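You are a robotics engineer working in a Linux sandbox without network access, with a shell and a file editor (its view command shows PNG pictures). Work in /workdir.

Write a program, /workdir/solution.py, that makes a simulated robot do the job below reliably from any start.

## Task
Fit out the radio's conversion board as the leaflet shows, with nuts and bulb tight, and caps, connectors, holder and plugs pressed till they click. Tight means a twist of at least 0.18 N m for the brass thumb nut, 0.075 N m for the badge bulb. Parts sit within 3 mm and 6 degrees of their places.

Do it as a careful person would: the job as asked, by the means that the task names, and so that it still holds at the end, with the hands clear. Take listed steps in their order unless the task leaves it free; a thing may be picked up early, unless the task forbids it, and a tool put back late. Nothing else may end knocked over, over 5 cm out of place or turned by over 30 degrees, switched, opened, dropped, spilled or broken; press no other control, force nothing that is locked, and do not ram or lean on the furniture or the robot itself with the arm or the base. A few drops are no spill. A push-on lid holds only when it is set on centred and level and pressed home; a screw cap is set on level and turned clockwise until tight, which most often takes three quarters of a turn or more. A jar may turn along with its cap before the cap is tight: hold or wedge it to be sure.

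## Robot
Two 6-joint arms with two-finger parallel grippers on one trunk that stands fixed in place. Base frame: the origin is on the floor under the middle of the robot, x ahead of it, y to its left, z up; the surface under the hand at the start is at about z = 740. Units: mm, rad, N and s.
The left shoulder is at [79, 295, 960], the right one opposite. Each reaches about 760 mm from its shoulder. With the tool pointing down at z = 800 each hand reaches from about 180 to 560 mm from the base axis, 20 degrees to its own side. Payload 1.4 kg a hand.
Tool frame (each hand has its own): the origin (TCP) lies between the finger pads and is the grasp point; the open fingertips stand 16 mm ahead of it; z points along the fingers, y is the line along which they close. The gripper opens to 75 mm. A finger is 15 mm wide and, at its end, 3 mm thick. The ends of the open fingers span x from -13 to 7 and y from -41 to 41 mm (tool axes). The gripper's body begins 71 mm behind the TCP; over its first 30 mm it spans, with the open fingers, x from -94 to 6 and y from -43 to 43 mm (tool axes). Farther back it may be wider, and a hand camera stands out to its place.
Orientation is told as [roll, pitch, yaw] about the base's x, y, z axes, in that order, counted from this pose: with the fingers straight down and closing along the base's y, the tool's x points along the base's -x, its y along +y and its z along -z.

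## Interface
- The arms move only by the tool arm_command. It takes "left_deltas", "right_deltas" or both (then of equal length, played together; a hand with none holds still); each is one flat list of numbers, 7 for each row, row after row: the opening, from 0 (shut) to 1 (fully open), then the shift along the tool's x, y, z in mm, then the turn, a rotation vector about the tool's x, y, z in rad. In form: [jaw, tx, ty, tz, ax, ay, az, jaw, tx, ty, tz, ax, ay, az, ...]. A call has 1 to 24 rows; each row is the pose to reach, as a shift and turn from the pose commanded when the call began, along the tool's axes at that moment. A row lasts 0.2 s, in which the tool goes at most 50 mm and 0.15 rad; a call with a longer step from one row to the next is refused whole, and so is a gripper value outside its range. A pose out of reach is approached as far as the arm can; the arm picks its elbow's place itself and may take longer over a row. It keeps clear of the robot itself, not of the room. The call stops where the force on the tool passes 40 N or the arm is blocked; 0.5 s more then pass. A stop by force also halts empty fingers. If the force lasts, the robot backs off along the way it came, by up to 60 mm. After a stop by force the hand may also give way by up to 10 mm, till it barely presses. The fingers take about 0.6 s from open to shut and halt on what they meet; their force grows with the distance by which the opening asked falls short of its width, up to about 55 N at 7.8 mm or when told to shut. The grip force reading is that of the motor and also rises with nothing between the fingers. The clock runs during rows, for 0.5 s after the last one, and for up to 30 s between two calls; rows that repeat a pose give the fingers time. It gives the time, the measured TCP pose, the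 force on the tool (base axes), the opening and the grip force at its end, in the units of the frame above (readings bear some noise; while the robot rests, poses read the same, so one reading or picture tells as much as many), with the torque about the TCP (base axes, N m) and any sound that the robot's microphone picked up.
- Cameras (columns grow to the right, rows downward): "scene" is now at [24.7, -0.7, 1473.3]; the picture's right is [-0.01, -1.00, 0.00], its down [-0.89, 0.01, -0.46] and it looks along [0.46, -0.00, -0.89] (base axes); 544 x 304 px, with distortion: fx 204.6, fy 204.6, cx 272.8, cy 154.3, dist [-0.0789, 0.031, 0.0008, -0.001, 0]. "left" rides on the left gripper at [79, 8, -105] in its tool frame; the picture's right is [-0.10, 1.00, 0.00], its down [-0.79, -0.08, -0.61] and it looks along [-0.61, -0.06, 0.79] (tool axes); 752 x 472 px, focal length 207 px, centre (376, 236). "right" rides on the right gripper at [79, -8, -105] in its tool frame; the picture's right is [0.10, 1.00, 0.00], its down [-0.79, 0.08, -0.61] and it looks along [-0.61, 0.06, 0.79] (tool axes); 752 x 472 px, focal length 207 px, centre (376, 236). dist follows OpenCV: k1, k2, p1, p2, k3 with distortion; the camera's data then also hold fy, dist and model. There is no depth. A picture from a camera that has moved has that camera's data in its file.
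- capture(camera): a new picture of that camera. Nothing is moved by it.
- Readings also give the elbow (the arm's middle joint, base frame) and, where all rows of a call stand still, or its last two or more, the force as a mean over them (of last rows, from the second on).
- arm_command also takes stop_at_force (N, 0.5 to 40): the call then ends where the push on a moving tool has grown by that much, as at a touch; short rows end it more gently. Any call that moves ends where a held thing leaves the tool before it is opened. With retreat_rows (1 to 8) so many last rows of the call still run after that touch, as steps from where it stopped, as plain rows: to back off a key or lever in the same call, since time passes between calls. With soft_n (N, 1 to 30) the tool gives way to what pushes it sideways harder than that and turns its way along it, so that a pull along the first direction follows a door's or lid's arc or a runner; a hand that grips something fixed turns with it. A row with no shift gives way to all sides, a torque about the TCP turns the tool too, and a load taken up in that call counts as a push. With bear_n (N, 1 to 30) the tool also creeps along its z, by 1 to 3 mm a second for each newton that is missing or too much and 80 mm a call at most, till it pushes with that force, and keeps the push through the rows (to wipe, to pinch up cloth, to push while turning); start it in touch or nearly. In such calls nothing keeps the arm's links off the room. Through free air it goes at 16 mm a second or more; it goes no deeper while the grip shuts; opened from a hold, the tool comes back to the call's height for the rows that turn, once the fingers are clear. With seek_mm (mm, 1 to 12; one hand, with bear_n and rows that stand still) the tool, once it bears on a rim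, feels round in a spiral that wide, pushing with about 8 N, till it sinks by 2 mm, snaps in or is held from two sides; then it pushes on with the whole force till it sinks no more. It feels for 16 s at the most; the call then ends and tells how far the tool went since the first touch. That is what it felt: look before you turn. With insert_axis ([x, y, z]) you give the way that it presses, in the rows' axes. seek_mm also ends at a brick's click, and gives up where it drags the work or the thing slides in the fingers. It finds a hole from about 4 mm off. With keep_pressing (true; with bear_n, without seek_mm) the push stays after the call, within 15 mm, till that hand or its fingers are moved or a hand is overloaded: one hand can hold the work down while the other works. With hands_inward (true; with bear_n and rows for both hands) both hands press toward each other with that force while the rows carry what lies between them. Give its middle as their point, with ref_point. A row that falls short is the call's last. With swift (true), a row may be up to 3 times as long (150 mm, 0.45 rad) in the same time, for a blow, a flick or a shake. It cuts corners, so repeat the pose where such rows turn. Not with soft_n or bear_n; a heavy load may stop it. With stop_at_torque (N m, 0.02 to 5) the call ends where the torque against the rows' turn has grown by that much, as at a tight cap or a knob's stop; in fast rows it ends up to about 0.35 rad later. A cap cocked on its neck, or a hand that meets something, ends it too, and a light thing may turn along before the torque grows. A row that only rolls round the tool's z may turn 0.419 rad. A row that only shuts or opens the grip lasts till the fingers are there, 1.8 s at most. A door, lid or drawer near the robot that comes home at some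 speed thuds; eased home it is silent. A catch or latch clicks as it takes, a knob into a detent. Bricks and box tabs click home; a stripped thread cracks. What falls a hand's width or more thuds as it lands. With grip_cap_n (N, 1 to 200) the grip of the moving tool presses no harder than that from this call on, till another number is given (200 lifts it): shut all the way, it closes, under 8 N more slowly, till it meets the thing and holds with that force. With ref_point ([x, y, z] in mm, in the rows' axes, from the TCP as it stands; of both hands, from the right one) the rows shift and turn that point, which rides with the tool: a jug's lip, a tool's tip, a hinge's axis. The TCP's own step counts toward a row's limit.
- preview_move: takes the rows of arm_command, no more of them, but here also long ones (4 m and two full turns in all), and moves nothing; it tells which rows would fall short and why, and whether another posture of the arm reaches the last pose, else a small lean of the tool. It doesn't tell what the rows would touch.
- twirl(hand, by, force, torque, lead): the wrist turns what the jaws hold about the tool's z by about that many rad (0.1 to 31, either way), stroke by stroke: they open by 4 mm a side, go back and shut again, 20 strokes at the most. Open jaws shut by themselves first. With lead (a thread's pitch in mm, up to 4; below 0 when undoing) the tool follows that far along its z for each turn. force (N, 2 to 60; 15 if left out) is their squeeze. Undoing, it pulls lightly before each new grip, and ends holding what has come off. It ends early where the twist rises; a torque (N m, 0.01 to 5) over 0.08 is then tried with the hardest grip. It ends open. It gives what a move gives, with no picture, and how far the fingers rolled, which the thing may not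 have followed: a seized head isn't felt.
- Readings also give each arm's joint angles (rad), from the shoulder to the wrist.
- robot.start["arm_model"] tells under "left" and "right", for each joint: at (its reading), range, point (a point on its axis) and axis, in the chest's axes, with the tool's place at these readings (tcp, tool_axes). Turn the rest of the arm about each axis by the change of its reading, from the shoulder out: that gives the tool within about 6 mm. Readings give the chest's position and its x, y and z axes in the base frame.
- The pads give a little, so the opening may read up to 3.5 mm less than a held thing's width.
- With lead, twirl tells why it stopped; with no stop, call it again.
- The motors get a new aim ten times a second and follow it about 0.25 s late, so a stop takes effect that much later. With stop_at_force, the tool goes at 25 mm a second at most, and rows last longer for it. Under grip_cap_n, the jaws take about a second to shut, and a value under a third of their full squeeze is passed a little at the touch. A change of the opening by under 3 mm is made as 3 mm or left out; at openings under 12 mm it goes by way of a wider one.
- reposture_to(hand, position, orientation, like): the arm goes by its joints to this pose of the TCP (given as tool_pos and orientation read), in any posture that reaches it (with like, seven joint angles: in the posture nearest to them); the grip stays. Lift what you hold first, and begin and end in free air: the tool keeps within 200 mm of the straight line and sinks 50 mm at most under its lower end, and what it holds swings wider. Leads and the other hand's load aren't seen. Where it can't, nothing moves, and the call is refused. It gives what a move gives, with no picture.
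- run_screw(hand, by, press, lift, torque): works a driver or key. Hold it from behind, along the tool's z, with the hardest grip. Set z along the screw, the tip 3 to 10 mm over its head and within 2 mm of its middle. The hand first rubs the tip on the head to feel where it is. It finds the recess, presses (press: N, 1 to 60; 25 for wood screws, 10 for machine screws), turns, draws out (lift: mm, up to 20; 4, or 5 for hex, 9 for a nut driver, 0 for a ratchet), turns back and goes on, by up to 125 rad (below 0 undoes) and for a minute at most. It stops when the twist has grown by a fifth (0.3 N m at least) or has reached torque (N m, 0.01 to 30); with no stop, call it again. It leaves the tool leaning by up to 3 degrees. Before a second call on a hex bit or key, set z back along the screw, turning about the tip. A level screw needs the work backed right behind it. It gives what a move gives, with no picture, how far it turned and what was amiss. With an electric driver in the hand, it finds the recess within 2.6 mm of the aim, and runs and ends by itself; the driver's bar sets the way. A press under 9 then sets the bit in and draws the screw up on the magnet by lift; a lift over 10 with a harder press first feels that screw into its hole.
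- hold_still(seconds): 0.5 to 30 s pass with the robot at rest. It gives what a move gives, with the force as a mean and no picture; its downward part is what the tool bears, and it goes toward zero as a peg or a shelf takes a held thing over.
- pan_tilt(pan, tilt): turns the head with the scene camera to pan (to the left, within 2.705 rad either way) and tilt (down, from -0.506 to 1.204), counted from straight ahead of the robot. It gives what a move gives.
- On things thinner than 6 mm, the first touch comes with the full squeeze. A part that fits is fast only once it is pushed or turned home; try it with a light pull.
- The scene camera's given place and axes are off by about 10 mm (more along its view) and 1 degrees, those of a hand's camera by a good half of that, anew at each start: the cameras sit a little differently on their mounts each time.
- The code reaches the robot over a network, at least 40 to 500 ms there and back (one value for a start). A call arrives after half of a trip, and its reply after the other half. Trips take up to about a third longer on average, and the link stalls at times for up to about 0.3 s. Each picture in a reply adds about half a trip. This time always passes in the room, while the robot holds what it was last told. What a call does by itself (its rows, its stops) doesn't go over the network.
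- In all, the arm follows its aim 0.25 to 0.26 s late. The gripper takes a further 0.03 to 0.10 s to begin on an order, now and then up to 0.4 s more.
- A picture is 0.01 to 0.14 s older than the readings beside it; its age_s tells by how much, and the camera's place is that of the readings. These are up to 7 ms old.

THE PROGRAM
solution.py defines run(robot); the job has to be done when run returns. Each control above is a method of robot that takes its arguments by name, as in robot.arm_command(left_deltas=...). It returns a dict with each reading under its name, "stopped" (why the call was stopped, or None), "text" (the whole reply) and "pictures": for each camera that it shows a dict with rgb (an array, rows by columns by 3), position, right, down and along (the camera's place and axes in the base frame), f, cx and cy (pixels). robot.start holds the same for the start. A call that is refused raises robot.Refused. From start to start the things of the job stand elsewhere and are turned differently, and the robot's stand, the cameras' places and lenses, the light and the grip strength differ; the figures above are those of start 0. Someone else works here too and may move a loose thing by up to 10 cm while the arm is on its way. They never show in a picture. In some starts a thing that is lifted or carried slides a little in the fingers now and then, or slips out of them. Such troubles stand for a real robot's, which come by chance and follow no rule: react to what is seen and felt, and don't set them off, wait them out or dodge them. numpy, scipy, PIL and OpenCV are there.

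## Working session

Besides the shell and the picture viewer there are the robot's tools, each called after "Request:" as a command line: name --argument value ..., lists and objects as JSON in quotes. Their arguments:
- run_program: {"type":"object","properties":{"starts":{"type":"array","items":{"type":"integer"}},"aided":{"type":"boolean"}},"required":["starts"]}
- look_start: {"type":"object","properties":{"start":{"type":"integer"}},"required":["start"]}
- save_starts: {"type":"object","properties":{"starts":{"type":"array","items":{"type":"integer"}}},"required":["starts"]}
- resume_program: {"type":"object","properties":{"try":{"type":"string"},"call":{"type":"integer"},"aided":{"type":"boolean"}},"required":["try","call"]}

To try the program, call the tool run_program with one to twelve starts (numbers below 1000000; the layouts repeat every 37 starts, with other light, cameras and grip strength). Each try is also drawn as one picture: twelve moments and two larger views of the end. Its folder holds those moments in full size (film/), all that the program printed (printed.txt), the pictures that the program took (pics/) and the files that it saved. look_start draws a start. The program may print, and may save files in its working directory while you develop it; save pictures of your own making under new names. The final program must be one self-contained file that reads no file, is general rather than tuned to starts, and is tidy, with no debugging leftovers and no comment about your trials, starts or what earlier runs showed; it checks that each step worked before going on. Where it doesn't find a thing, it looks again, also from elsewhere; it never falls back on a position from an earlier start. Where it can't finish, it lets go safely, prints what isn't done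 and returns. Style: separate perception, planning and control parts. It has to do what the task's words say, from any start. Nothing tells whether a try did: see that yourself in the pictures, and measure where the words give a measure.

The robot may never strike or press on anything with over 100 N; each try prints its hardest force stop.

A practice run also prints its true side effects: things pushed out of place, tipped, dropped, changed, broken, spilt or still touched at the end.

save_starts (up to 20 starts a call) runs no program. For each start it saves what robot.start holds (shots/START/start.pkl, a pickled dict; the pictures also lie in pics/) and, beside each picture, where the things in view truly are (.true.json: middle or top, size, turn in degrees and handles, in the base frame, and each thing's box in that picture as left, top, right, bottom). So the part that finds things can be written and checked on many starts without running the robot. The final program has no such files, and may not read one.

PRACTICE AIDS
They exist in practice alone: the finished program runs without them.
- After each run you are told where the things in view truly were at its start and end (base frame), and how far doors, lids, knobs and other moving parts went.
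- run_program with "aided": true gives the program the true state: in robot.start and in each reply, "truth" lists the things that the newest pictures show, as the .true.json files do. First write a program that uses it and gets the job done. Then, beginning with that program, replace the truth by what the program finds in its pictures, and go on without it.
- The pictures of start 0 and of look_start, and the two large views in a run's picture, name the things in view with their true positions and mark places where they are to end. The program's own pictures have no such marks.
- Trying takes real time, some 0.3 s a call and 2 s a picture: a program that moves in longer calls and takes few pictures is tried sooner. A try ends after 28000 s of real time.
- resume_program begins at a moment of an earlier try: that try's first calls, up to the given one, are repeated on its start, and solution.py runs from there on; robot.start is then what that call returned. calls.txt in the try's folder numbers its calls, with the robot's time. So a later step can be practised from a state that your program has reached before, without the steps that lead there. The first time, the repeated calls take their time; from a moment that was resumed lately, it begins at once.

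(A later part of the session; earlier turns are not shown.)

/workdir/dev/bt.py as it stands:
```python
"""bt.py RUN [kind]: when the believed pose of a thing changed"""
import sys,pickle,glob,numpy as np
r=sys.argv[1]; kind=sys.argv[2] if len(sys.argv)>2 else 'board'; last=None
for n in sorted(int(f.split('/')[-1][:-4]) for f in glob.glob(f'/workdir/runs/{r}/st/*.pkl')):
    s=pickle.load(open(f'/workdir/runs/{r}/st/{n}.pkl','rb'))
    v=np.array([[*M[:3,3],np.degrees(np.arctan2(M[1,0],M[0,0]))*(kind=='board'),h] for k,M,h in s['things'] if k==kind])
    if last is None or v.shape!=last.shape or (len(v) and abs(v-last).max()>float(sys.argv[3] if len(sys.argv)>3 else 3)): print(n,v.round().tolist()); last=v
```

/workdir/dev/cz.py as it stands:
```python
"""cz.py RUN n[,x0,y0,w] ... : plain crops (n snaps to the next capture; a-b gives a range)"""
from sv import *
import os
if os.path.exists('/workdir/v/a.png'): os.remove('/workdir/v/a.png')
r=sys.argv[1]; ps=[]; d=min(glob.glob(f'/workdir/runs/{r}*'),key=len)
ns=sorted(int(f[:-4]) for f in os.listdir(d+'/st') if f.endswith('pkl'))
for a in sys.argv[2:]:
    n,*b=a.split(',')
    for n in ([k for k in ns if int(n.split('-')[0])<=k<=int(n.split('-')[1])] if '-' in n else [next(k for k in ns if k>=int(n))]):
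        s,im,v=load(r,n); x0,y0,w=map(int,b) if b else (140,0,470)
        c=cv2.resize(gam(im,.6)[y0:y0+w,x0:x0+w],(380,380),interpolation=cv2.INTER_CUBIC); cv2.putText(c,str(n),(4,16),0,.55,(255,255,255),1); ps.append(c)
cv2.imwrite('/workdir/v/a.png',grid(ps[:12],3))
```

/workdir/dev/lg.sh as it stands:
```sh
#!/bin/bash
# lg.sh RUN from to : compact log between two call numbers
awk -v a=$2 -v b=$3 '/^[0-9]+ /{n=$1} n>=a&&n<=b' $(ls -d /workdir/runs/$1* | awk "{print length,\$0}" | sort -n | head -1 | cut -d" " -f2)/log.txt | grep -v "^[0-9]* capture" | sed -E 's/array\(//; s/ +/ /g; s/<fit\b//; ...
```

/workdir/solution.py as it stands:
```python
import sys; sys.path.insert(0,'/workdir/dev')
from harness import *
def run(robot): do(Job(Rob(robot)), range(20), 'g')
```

View /workdir/v/a.png

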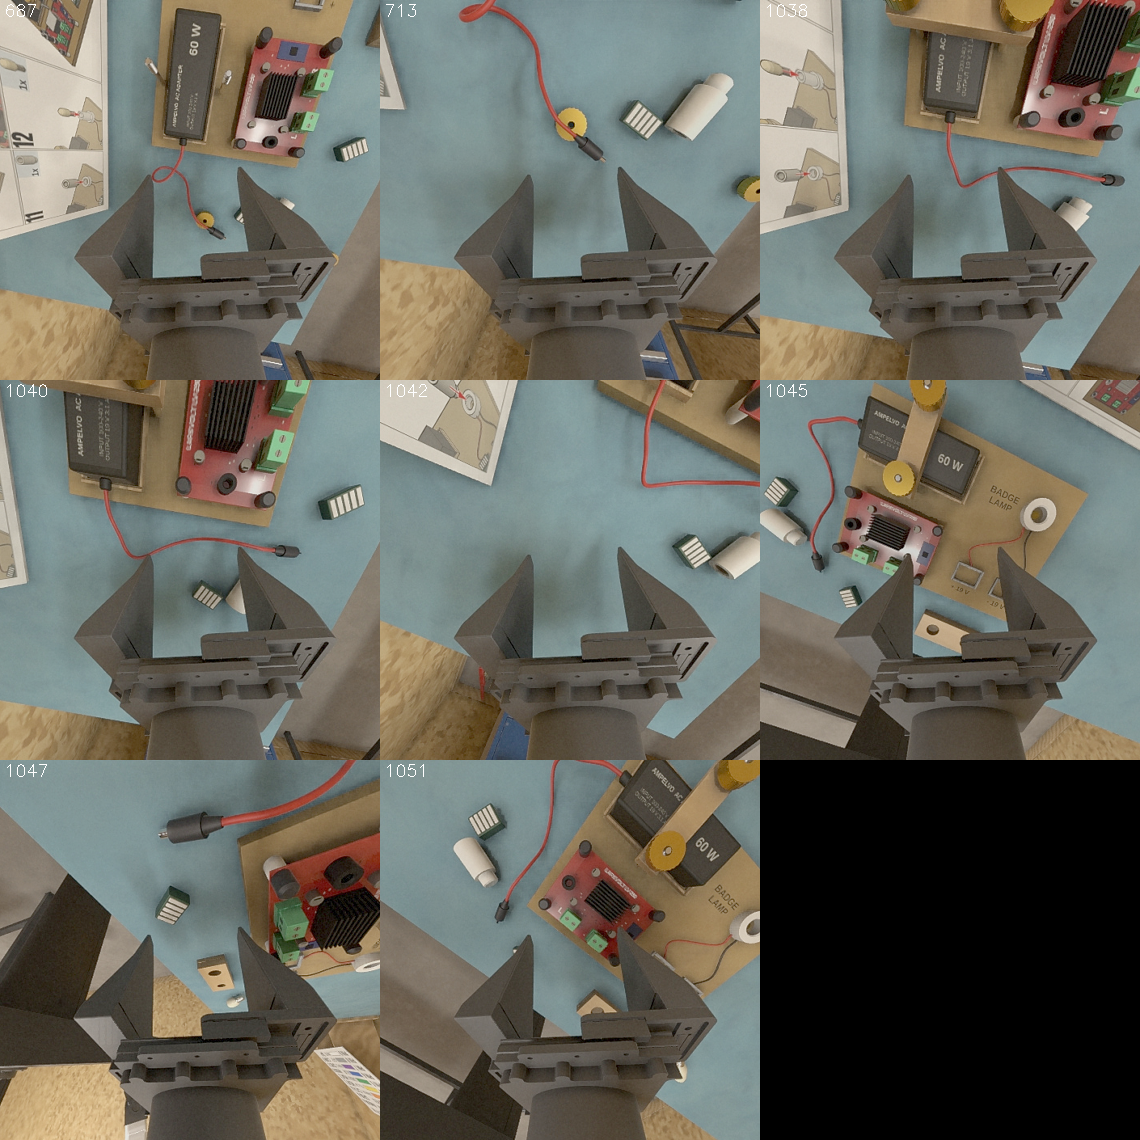

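```bash
cd /workdir && dev/lg.sh 040_start30 895 1022 130 | grep -E "LEG|TROUBLE|SLID|thud|fit plug|lay|pick" | head -60; python dev/bt.py 040_start30 | tail -4; cd dev; python cz.py 040_start30 895-935
```

```text
 TROUBLE the plug is not where it was
 LEG plug [553. 130. 746.] left yaw 90 tilt -20 askew 37.95 lean 0.00 axis [-0. -0.9 -0.44]
912 1477s l travel<pick<fetch 10 [551.8 139.4 789.4] F [0. 0. 1.5]  gap 38.0 0.1
 fit plug 20 0.23 0 [-0.1 0. 0.1 -0. -0. 0.3]
 fit plug 29 0.73 5 [4.6 2.9 0.3 -0.1 -0. 11.3]
914 1479s l glide<pick<fetch 5 [552.9 142.4 770.7] F [7.9 0.3 -0.9]  gap 38.0 0.0
915 1481s l glide<pick<fetch 3 [551.8 140.8 767.3] F [-3.1 3.9 10.7]  gap 38.2 0.5
 fit plug 32 0.67 2 [-0.4 -0.5 0.1 -0. -0. -0.2]
917 1482s l settle<pick<fetch 4 [551.2 139.5 767.6] F [1.3 6.2 10.9]  gap 38.2 0.8
918 1484s l settle<pick<fetch 4 [551.3 139.5 767.8] F [1.9 4.7 10. ]  gap 38.2 0.1
919 1485s l settle<pick<fetch 4 [551.2 139.2 768.1] F [-0.7 5.7 7.3]  gap 38.0 0.4
920 1487s l settle<pick<fetch 4 [551.3 139.4 768.4] F [-7. 5. 6.6]  gap 38.0 0.1
921 1488s l close<pick<fetch 2 [551.4 138.9 767.7] F [-5.27 3.45 5.67]  gap 9.9 57.8
922 1489s l glide<rise<pick 3 [554.2 140.7 787.8] F [-0.5 1.3 -2.5]  gap 9.9 57.8
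 fit plug 45 0.52 2 [1.1 2.1 4.8 -2. -0.5 3.8]
 fit plug 45 0.53 2 [1.2 2. 5.6 -1.9 -0.5 2.9]
 fit plug 48 0.83 15 [2.2 -2.7 8.8 -25.9 -5. -0.7]
 SLID
924 1491s l travel<lay<fetch 6 [505.3 258.1 792.8] F [-0.4 -4.1 1.4]  gap 9.9 57.9
 fit plug 48 0.93 4 [0.9 -3.1 4.9 -0.1 -1.2 1.1]
926 1493s l glide<lay<fetch 3 [505.1 262.4 780.3] F [-2. -6.4 0.5]  gap 9.9 58.3
927 1494s l glide<lay<fetch 4 [506. 263.2 777.1] F [-0.6 -6.8 2.2]  gap 9.9 58.0
928 1495s l open<let_go<lay 1 [501.8 272. 771.9] F [-1.18 -1.26 1.43]  gap 30.8 0.0
 fit plug 42 0.21 0 [0.3 -0.1 -0.1 0. -0. 0.8]
 TROUBLE the plug is not where it was
 TROUBLE the plug is not where it was
 TROUBLE the plug is not where it was
 TROUBLE the plug is not where it was
 TROUBLE the plug is not where it was
 TROUBLE the plug is not where it was
 LEG plug [518. 232. 746.] left yaw 102 tilt -10 -> yaw 105 tilt -10 [515. 415. 746.] width 11.6
1004 1638s l travel<pick<fetch 5 [512.3 232.8 786.7] F [-0.1 -0.1 0.7]  gap 26.0 0.0
 fit plug 42 0.27 3 [0.8 0.5 -0.1 -0. -0. 0.4]
 fit plug 43 0.53 2 [0.8 3.4 -0.7 -0.1 -0. 5.8]
1006 1639s l glide<pick<fetch 4 [514.1 239.8 770.6] F [2.5 -1.1 0.8]  gap 26.0 0.1
1007 1641s l glide<pick<fetch 3 [515.2 238.7 758.3] F [0.3 0. 1.6]  gap 26.0 0.1
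 fit plug 55 0.38 1 [-0.3 0. -0.1 0. 0. 0.7]
1009 1642s l settle<pick<fetch 3 [513.5 237.6 756.4] F [-5.3 0.2 3.1]  gap 25.8 0.0
1010 1643s l close<pick<fetch 2 [514.5 237.9 756.4] F [-5.72 0.44 3.94]  gap 10.8 58.1
1011 1645s l glide<rise<pick 3 [516.4 237.4 778.2] F [1.6 0.7 -3.4]  gap 10.8 58.2
 fit plug 49 0.20 0 [0. 0.2 -0.9 -0.1 -0. 0.1]
 fit plug 50 0.22 0 [-0. 0.3 -1.1 -0.1 -0. 0.1]
 fit plug 44 0.40 26 [-0.6 3.8 -1.9 -27.5 -8.9 0.7]
1013 1647s l travel<lay<fetch 7 [509.2 387.8 781.3] F [-1.4 -6.8 0.9]  gap 10.1 57.5
 fit plug 47 0.19 0 [-0.2 1.1 -1.2 -0.1 -0. 0. ]
 fit plug 47 0.24 0 [-0.2 1.1 -1.2 -0.1 -0. 0.1]
 fit plug 44 0.50 14 [0. 2. 0.7 -19.4 -5. 1. ]
1015 1649s l glide<lay<fetch 4 [512.4 388.5 767.1] F [0. -7.2 2.2]  gap 10.1 58.2
1016 1650s l glide<lay<fetch 4 [512.2 389.4 764. ] F [2.3 -7.6 3.8]  gap 10.1 57.6
1017 1651s l open<let_go<lay 1 [511.7 404.7 757.4] F [-3.62 -4.14 3.3 ]  gap 31.1 0.1
 fit plug 57 0.13 1 [1.6 -0.9 -0. -0. -0. -5.9]
 TROUBLE the plug is not where it was
54 [[557.0, -7.0, 740.0, -91.0, 0.0]]
459 [[558.0, -4.0, 740.0, -92.0, 0.0]]
942 [[538.0, 87.0, 740.0, -82.0, 0.0]]
1029 [[527.0, 210.0, 740.0, -74.0, 0.0]]
```

View /workdir/v/a.png

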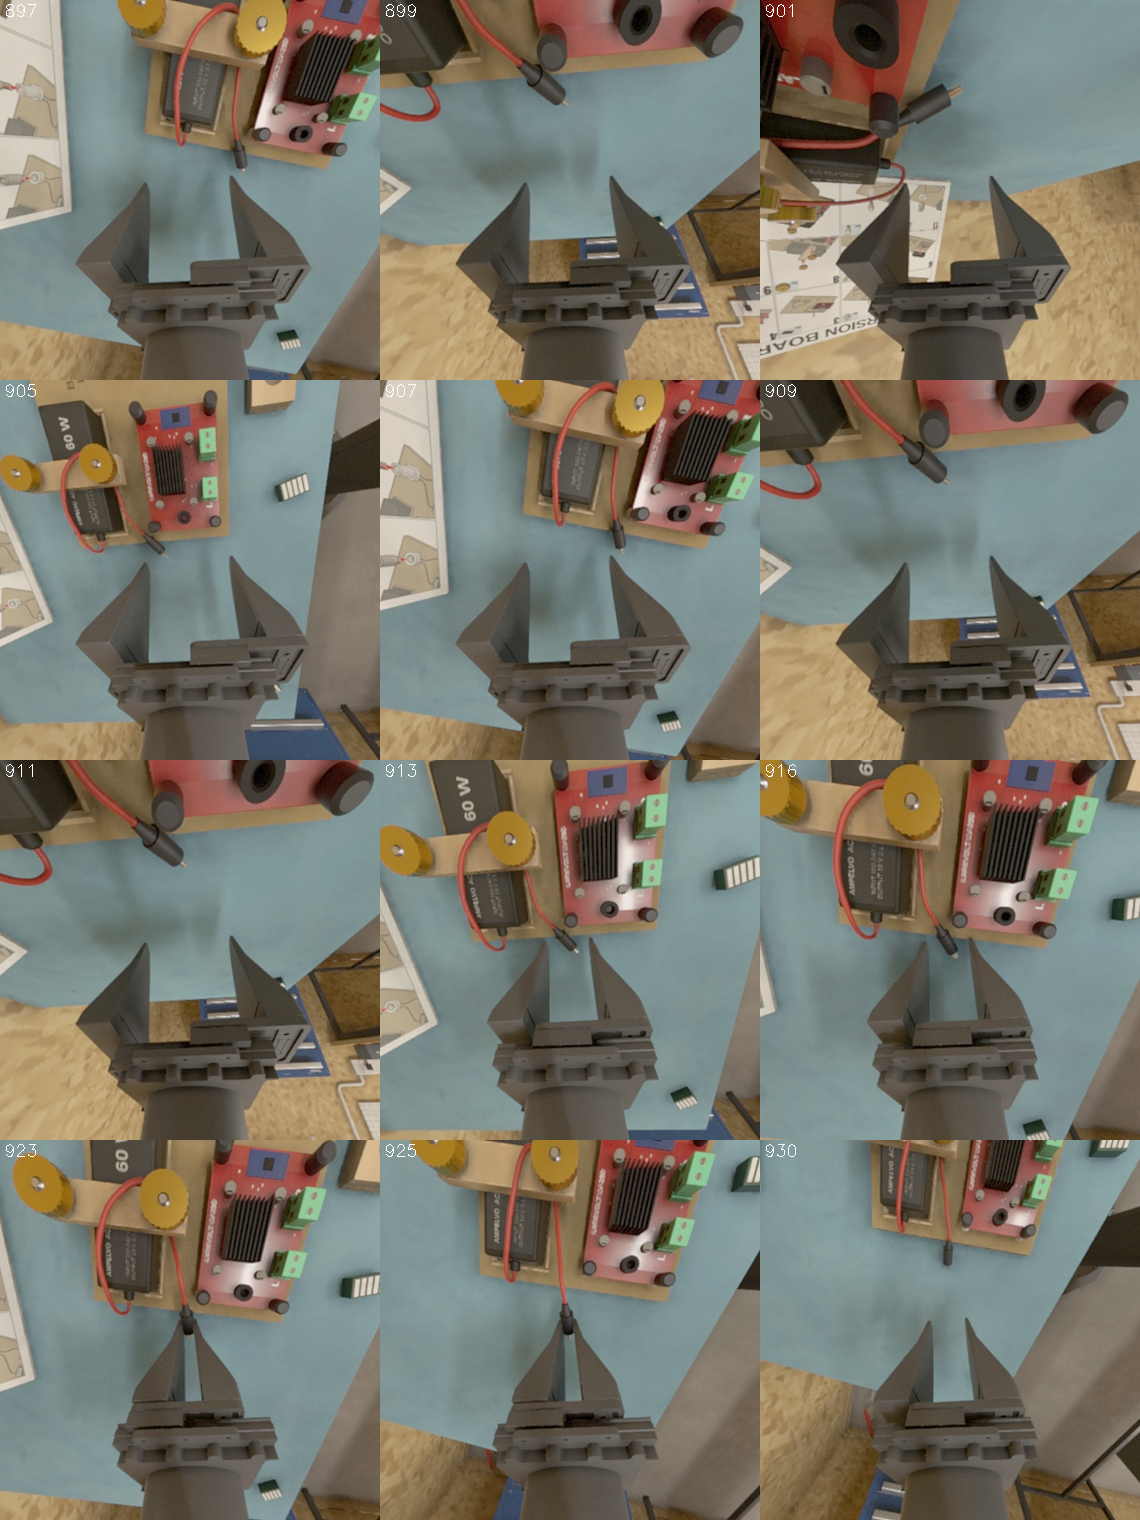

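```bash
cd /workdir && dev/lg.sh 040_start30 445 600 130 | grep -E "STEP|LEG|TROUBLE|SLID|thud|CORD|travel<lay" | head -60; cd dev; python cz.py 040_start30 448 493 495 505 510 519 525 535 540 548 556 566
```

```text
STEP fit 11 power supply
 CORD False
 LEG power supply [671. 249. 756.] left yaw 119 tilt -30 askew 75.0 lean -0.12 axis [0.29 -0.95 -0.12]
460 683s l travel<lay<fetch 10 [420.5 209.5 784. ] F [-0.4 0.4 -1.1]  gap 42.8 58.3
 CORD False
 LEG power supply [420. 180. 756.] left yaw 86 tilt -20 -> yaw 88 tilt -20 final lean 0.26 width 43
STEP clear_cord 11 power supply
 CORD False
STEP fit 12 clamp bar
 CORD True
 LEG plug [551. 275. 746.] left yaw 105 tilt -0 askew 37.95 lean 0.00 axis [-0. -1. -0.05]
506 735s l travel<lay<move 6 [458.5 190.8 779.8] F [2.1 -1.4 0.5]  gap 9.9 57.6
 CORD True
 LEG plug [478. 180. 746.] left yaw -20 tilt 10 askew 37.95 lean -0.00 axis [-0. 1. -0.02]
524 760s l travel<lay<move 5 [422.1 158.3 780.7] F [-0.3 0.6 1.2]  gap 9.9 58.0
 CORD True
 LEG plug [487. 158. 746.] left yaw -5 tilt 10 askew 37.95 lean 0.00 axis [-0. 1. -0.02]
542 787s l travel<lay<move 5 [422.6 165.8 779.2] F [0.8 0.8 1.5]  gap 10.1 57.8
 LEG clamp bar [594. 197. 746.] left yaw -84 tilt 40 -> yaw -2 tilt 40 final lean -0.00 width 22
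STEP fit 13 thumb nut
 CORD False
 LEG thumb nut [504. 253. 748.] left yaw 0 tilt 40 -> yaw -17 tilt 40 final lean -0.00 width 26
STEP run_down 13 thumb nut
```

View /workdir/v/a.png

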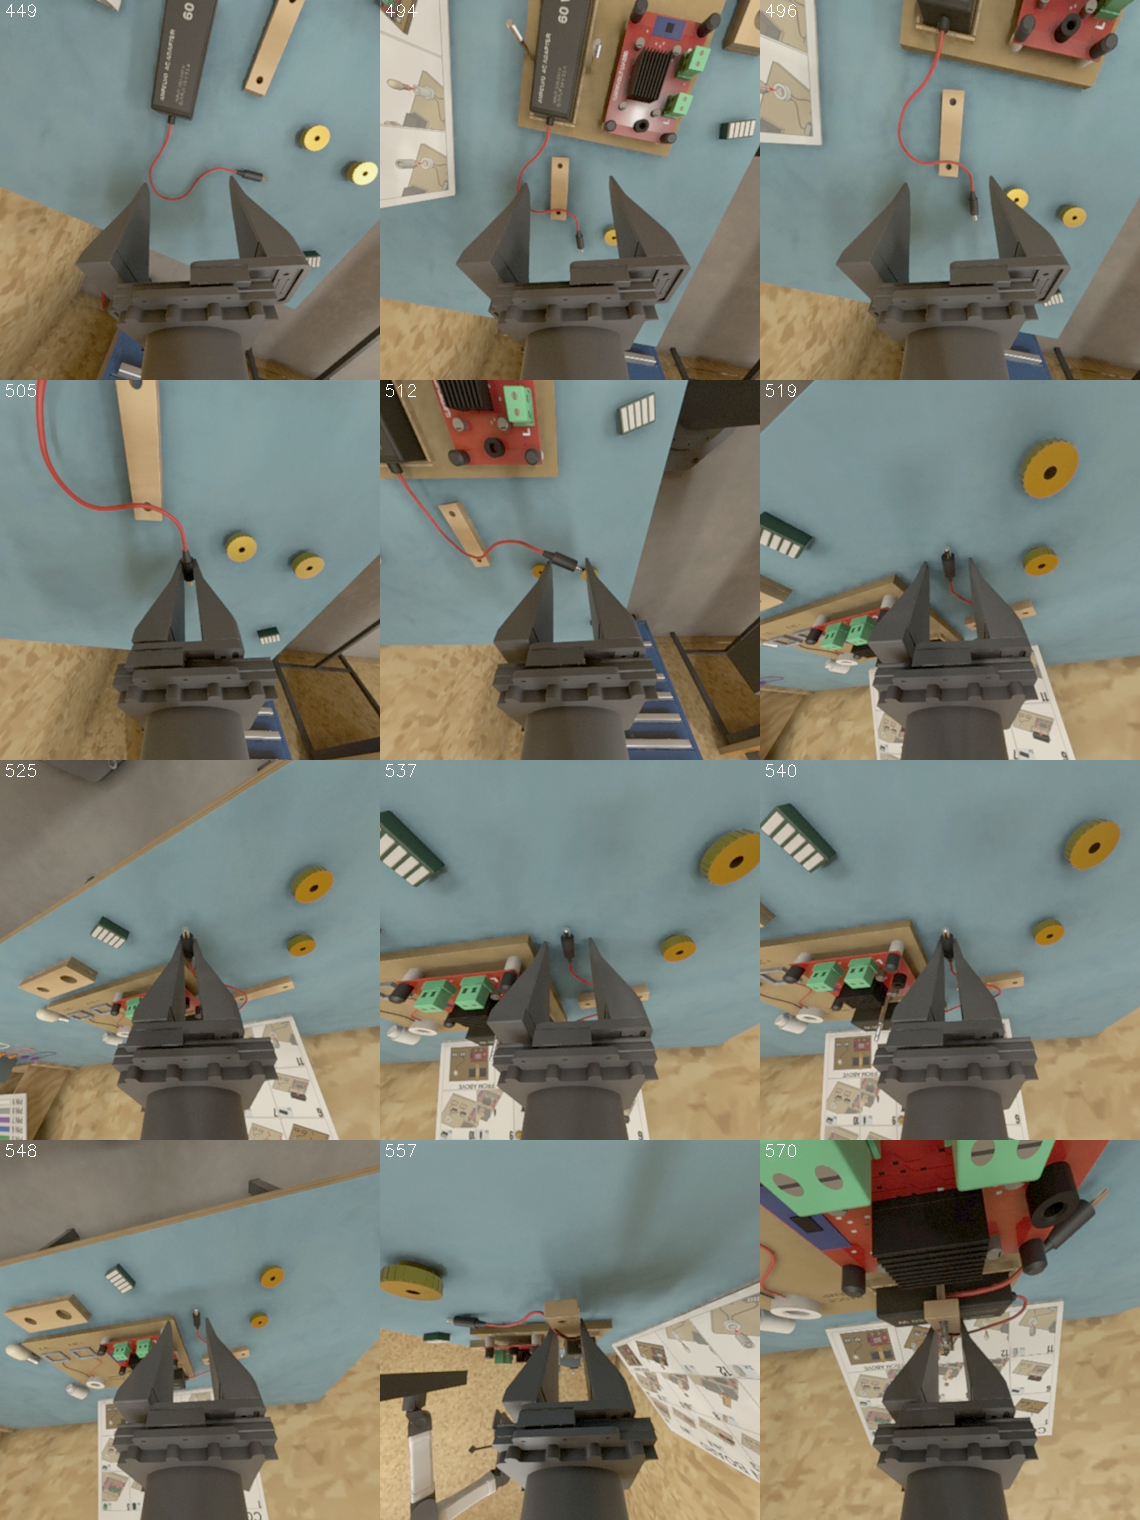

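```bash
cd /workdir && dev/lg.sh 040_start26 780 915 120 | grep -E "STEP|LEG|TROUBLE|SLID|thud|CORD|travel<lay" | head -60; cd dev; python cz.py 040_start26 809 811 824 834 838 844 850 856 862 868 874 882
```

```text
STEP fit 11 power supply
 CORD False
 LEG power supply [572. 249. 756.] left yaw 82 tilt 0 -> yaw 90 tilt -0 final lean 0.00 width 43
STEP clear_cord 11 power supply
 CORD False
STEP fit 12 clamp bar
 CORD True
 LEG plug [498. 279. 746.] left yaw -95 tilt 0 askew 37.95 lean -0.00 axis [0. 1. 0.]
835 1361s l travel<lay<move 9 [355.6 129.7 778.5] F [1.4 0. 0.9]  gap 10.7 58.4 stops so far: 1
 CORD True
 LEG plug [371. 131. 746.] left yaw -5 tilt 0 askew 25.6 lean -0.00 axis [-0. 1. -0.05]
853 1388s l travel<lay<move 4 [352.8 129.1 782.1] F [0. 0.4 0.6]  gap 10.1 57.9 stops so far: 1
 CORD True
 LEG plug [364. 137. 746.] left yaw -10 tilt 0 askew 25.6 lean -0.00 axis [-0. 1. -0.01]
871 1415s l travel<lay<move 4 [355.1 128.6 781.9] F [-0.2 0.4 0.1]  gap 10.1 58.3 stops so far: 1
 LEG clamp bar [501. 187. 746.] left yaw -90 tilt 20 -> yaw 1 tilt 20 final lean -0.00 width 22
 TROUBLE the clamp bar is not in its place
```

View /workdir/v/a.png

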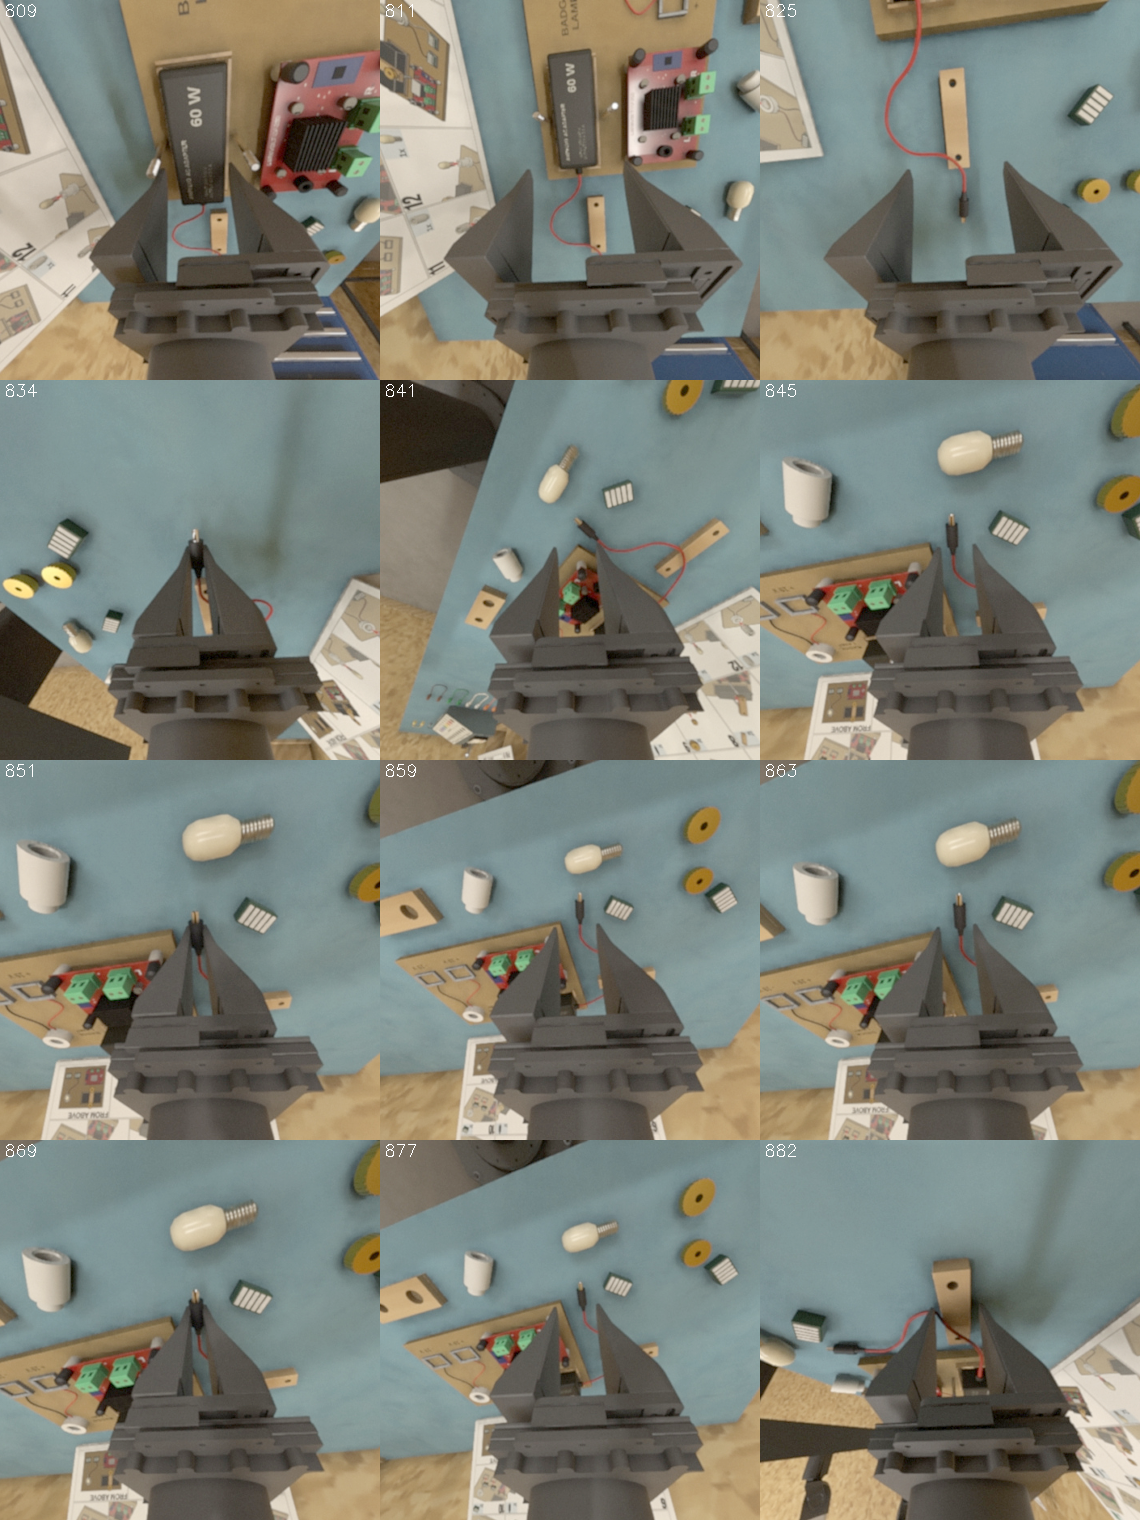

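```bash
cd /workdir && ls && wc -l src/*.py && cat build.sh dev/go.sh && ls runs | tail -20
```

```text
build.sh
dev
pics
rect.py
runs
shots
solution.py
src
src_030
src_032
src_033
src_034a
src_035
src_036
src_038
src_039
start0
topdown.py
v
   135 src/a_geometry.py
   351 src/b_models.py
   211 src/c_belief.py
   378 src/d_vision.py
   337 src/e_scene.py
   518 src/f_planning.py
   139 src/g_control.py
   392 src/h_skills.py
   267 src/i_job.py
  2728 total
#!/bin/bash
cd /workdir && cat src/?_*.py > dev/prog.py
#!/bin/bash
# go.sh 'steps' [first]
cd /workdir && ./build.sh && printf "import sys; sys.path.insert(0,'/workdir/dev')\nfrom harness import *\ndef run(robot): do(Job(Rob(robot)), $1, ${2:-True})\n" > solution.py; cat solution.py | tail -1
039_start158
039_start161
039_start162
039_start163
039_start164
039_start165
039_start166
039_start167
040_start20
040_start21
040_start22
040_start23
040_start24
040_start25
040_start26
040_start27
040_start28
040_start29
040_start30
040_start31
```

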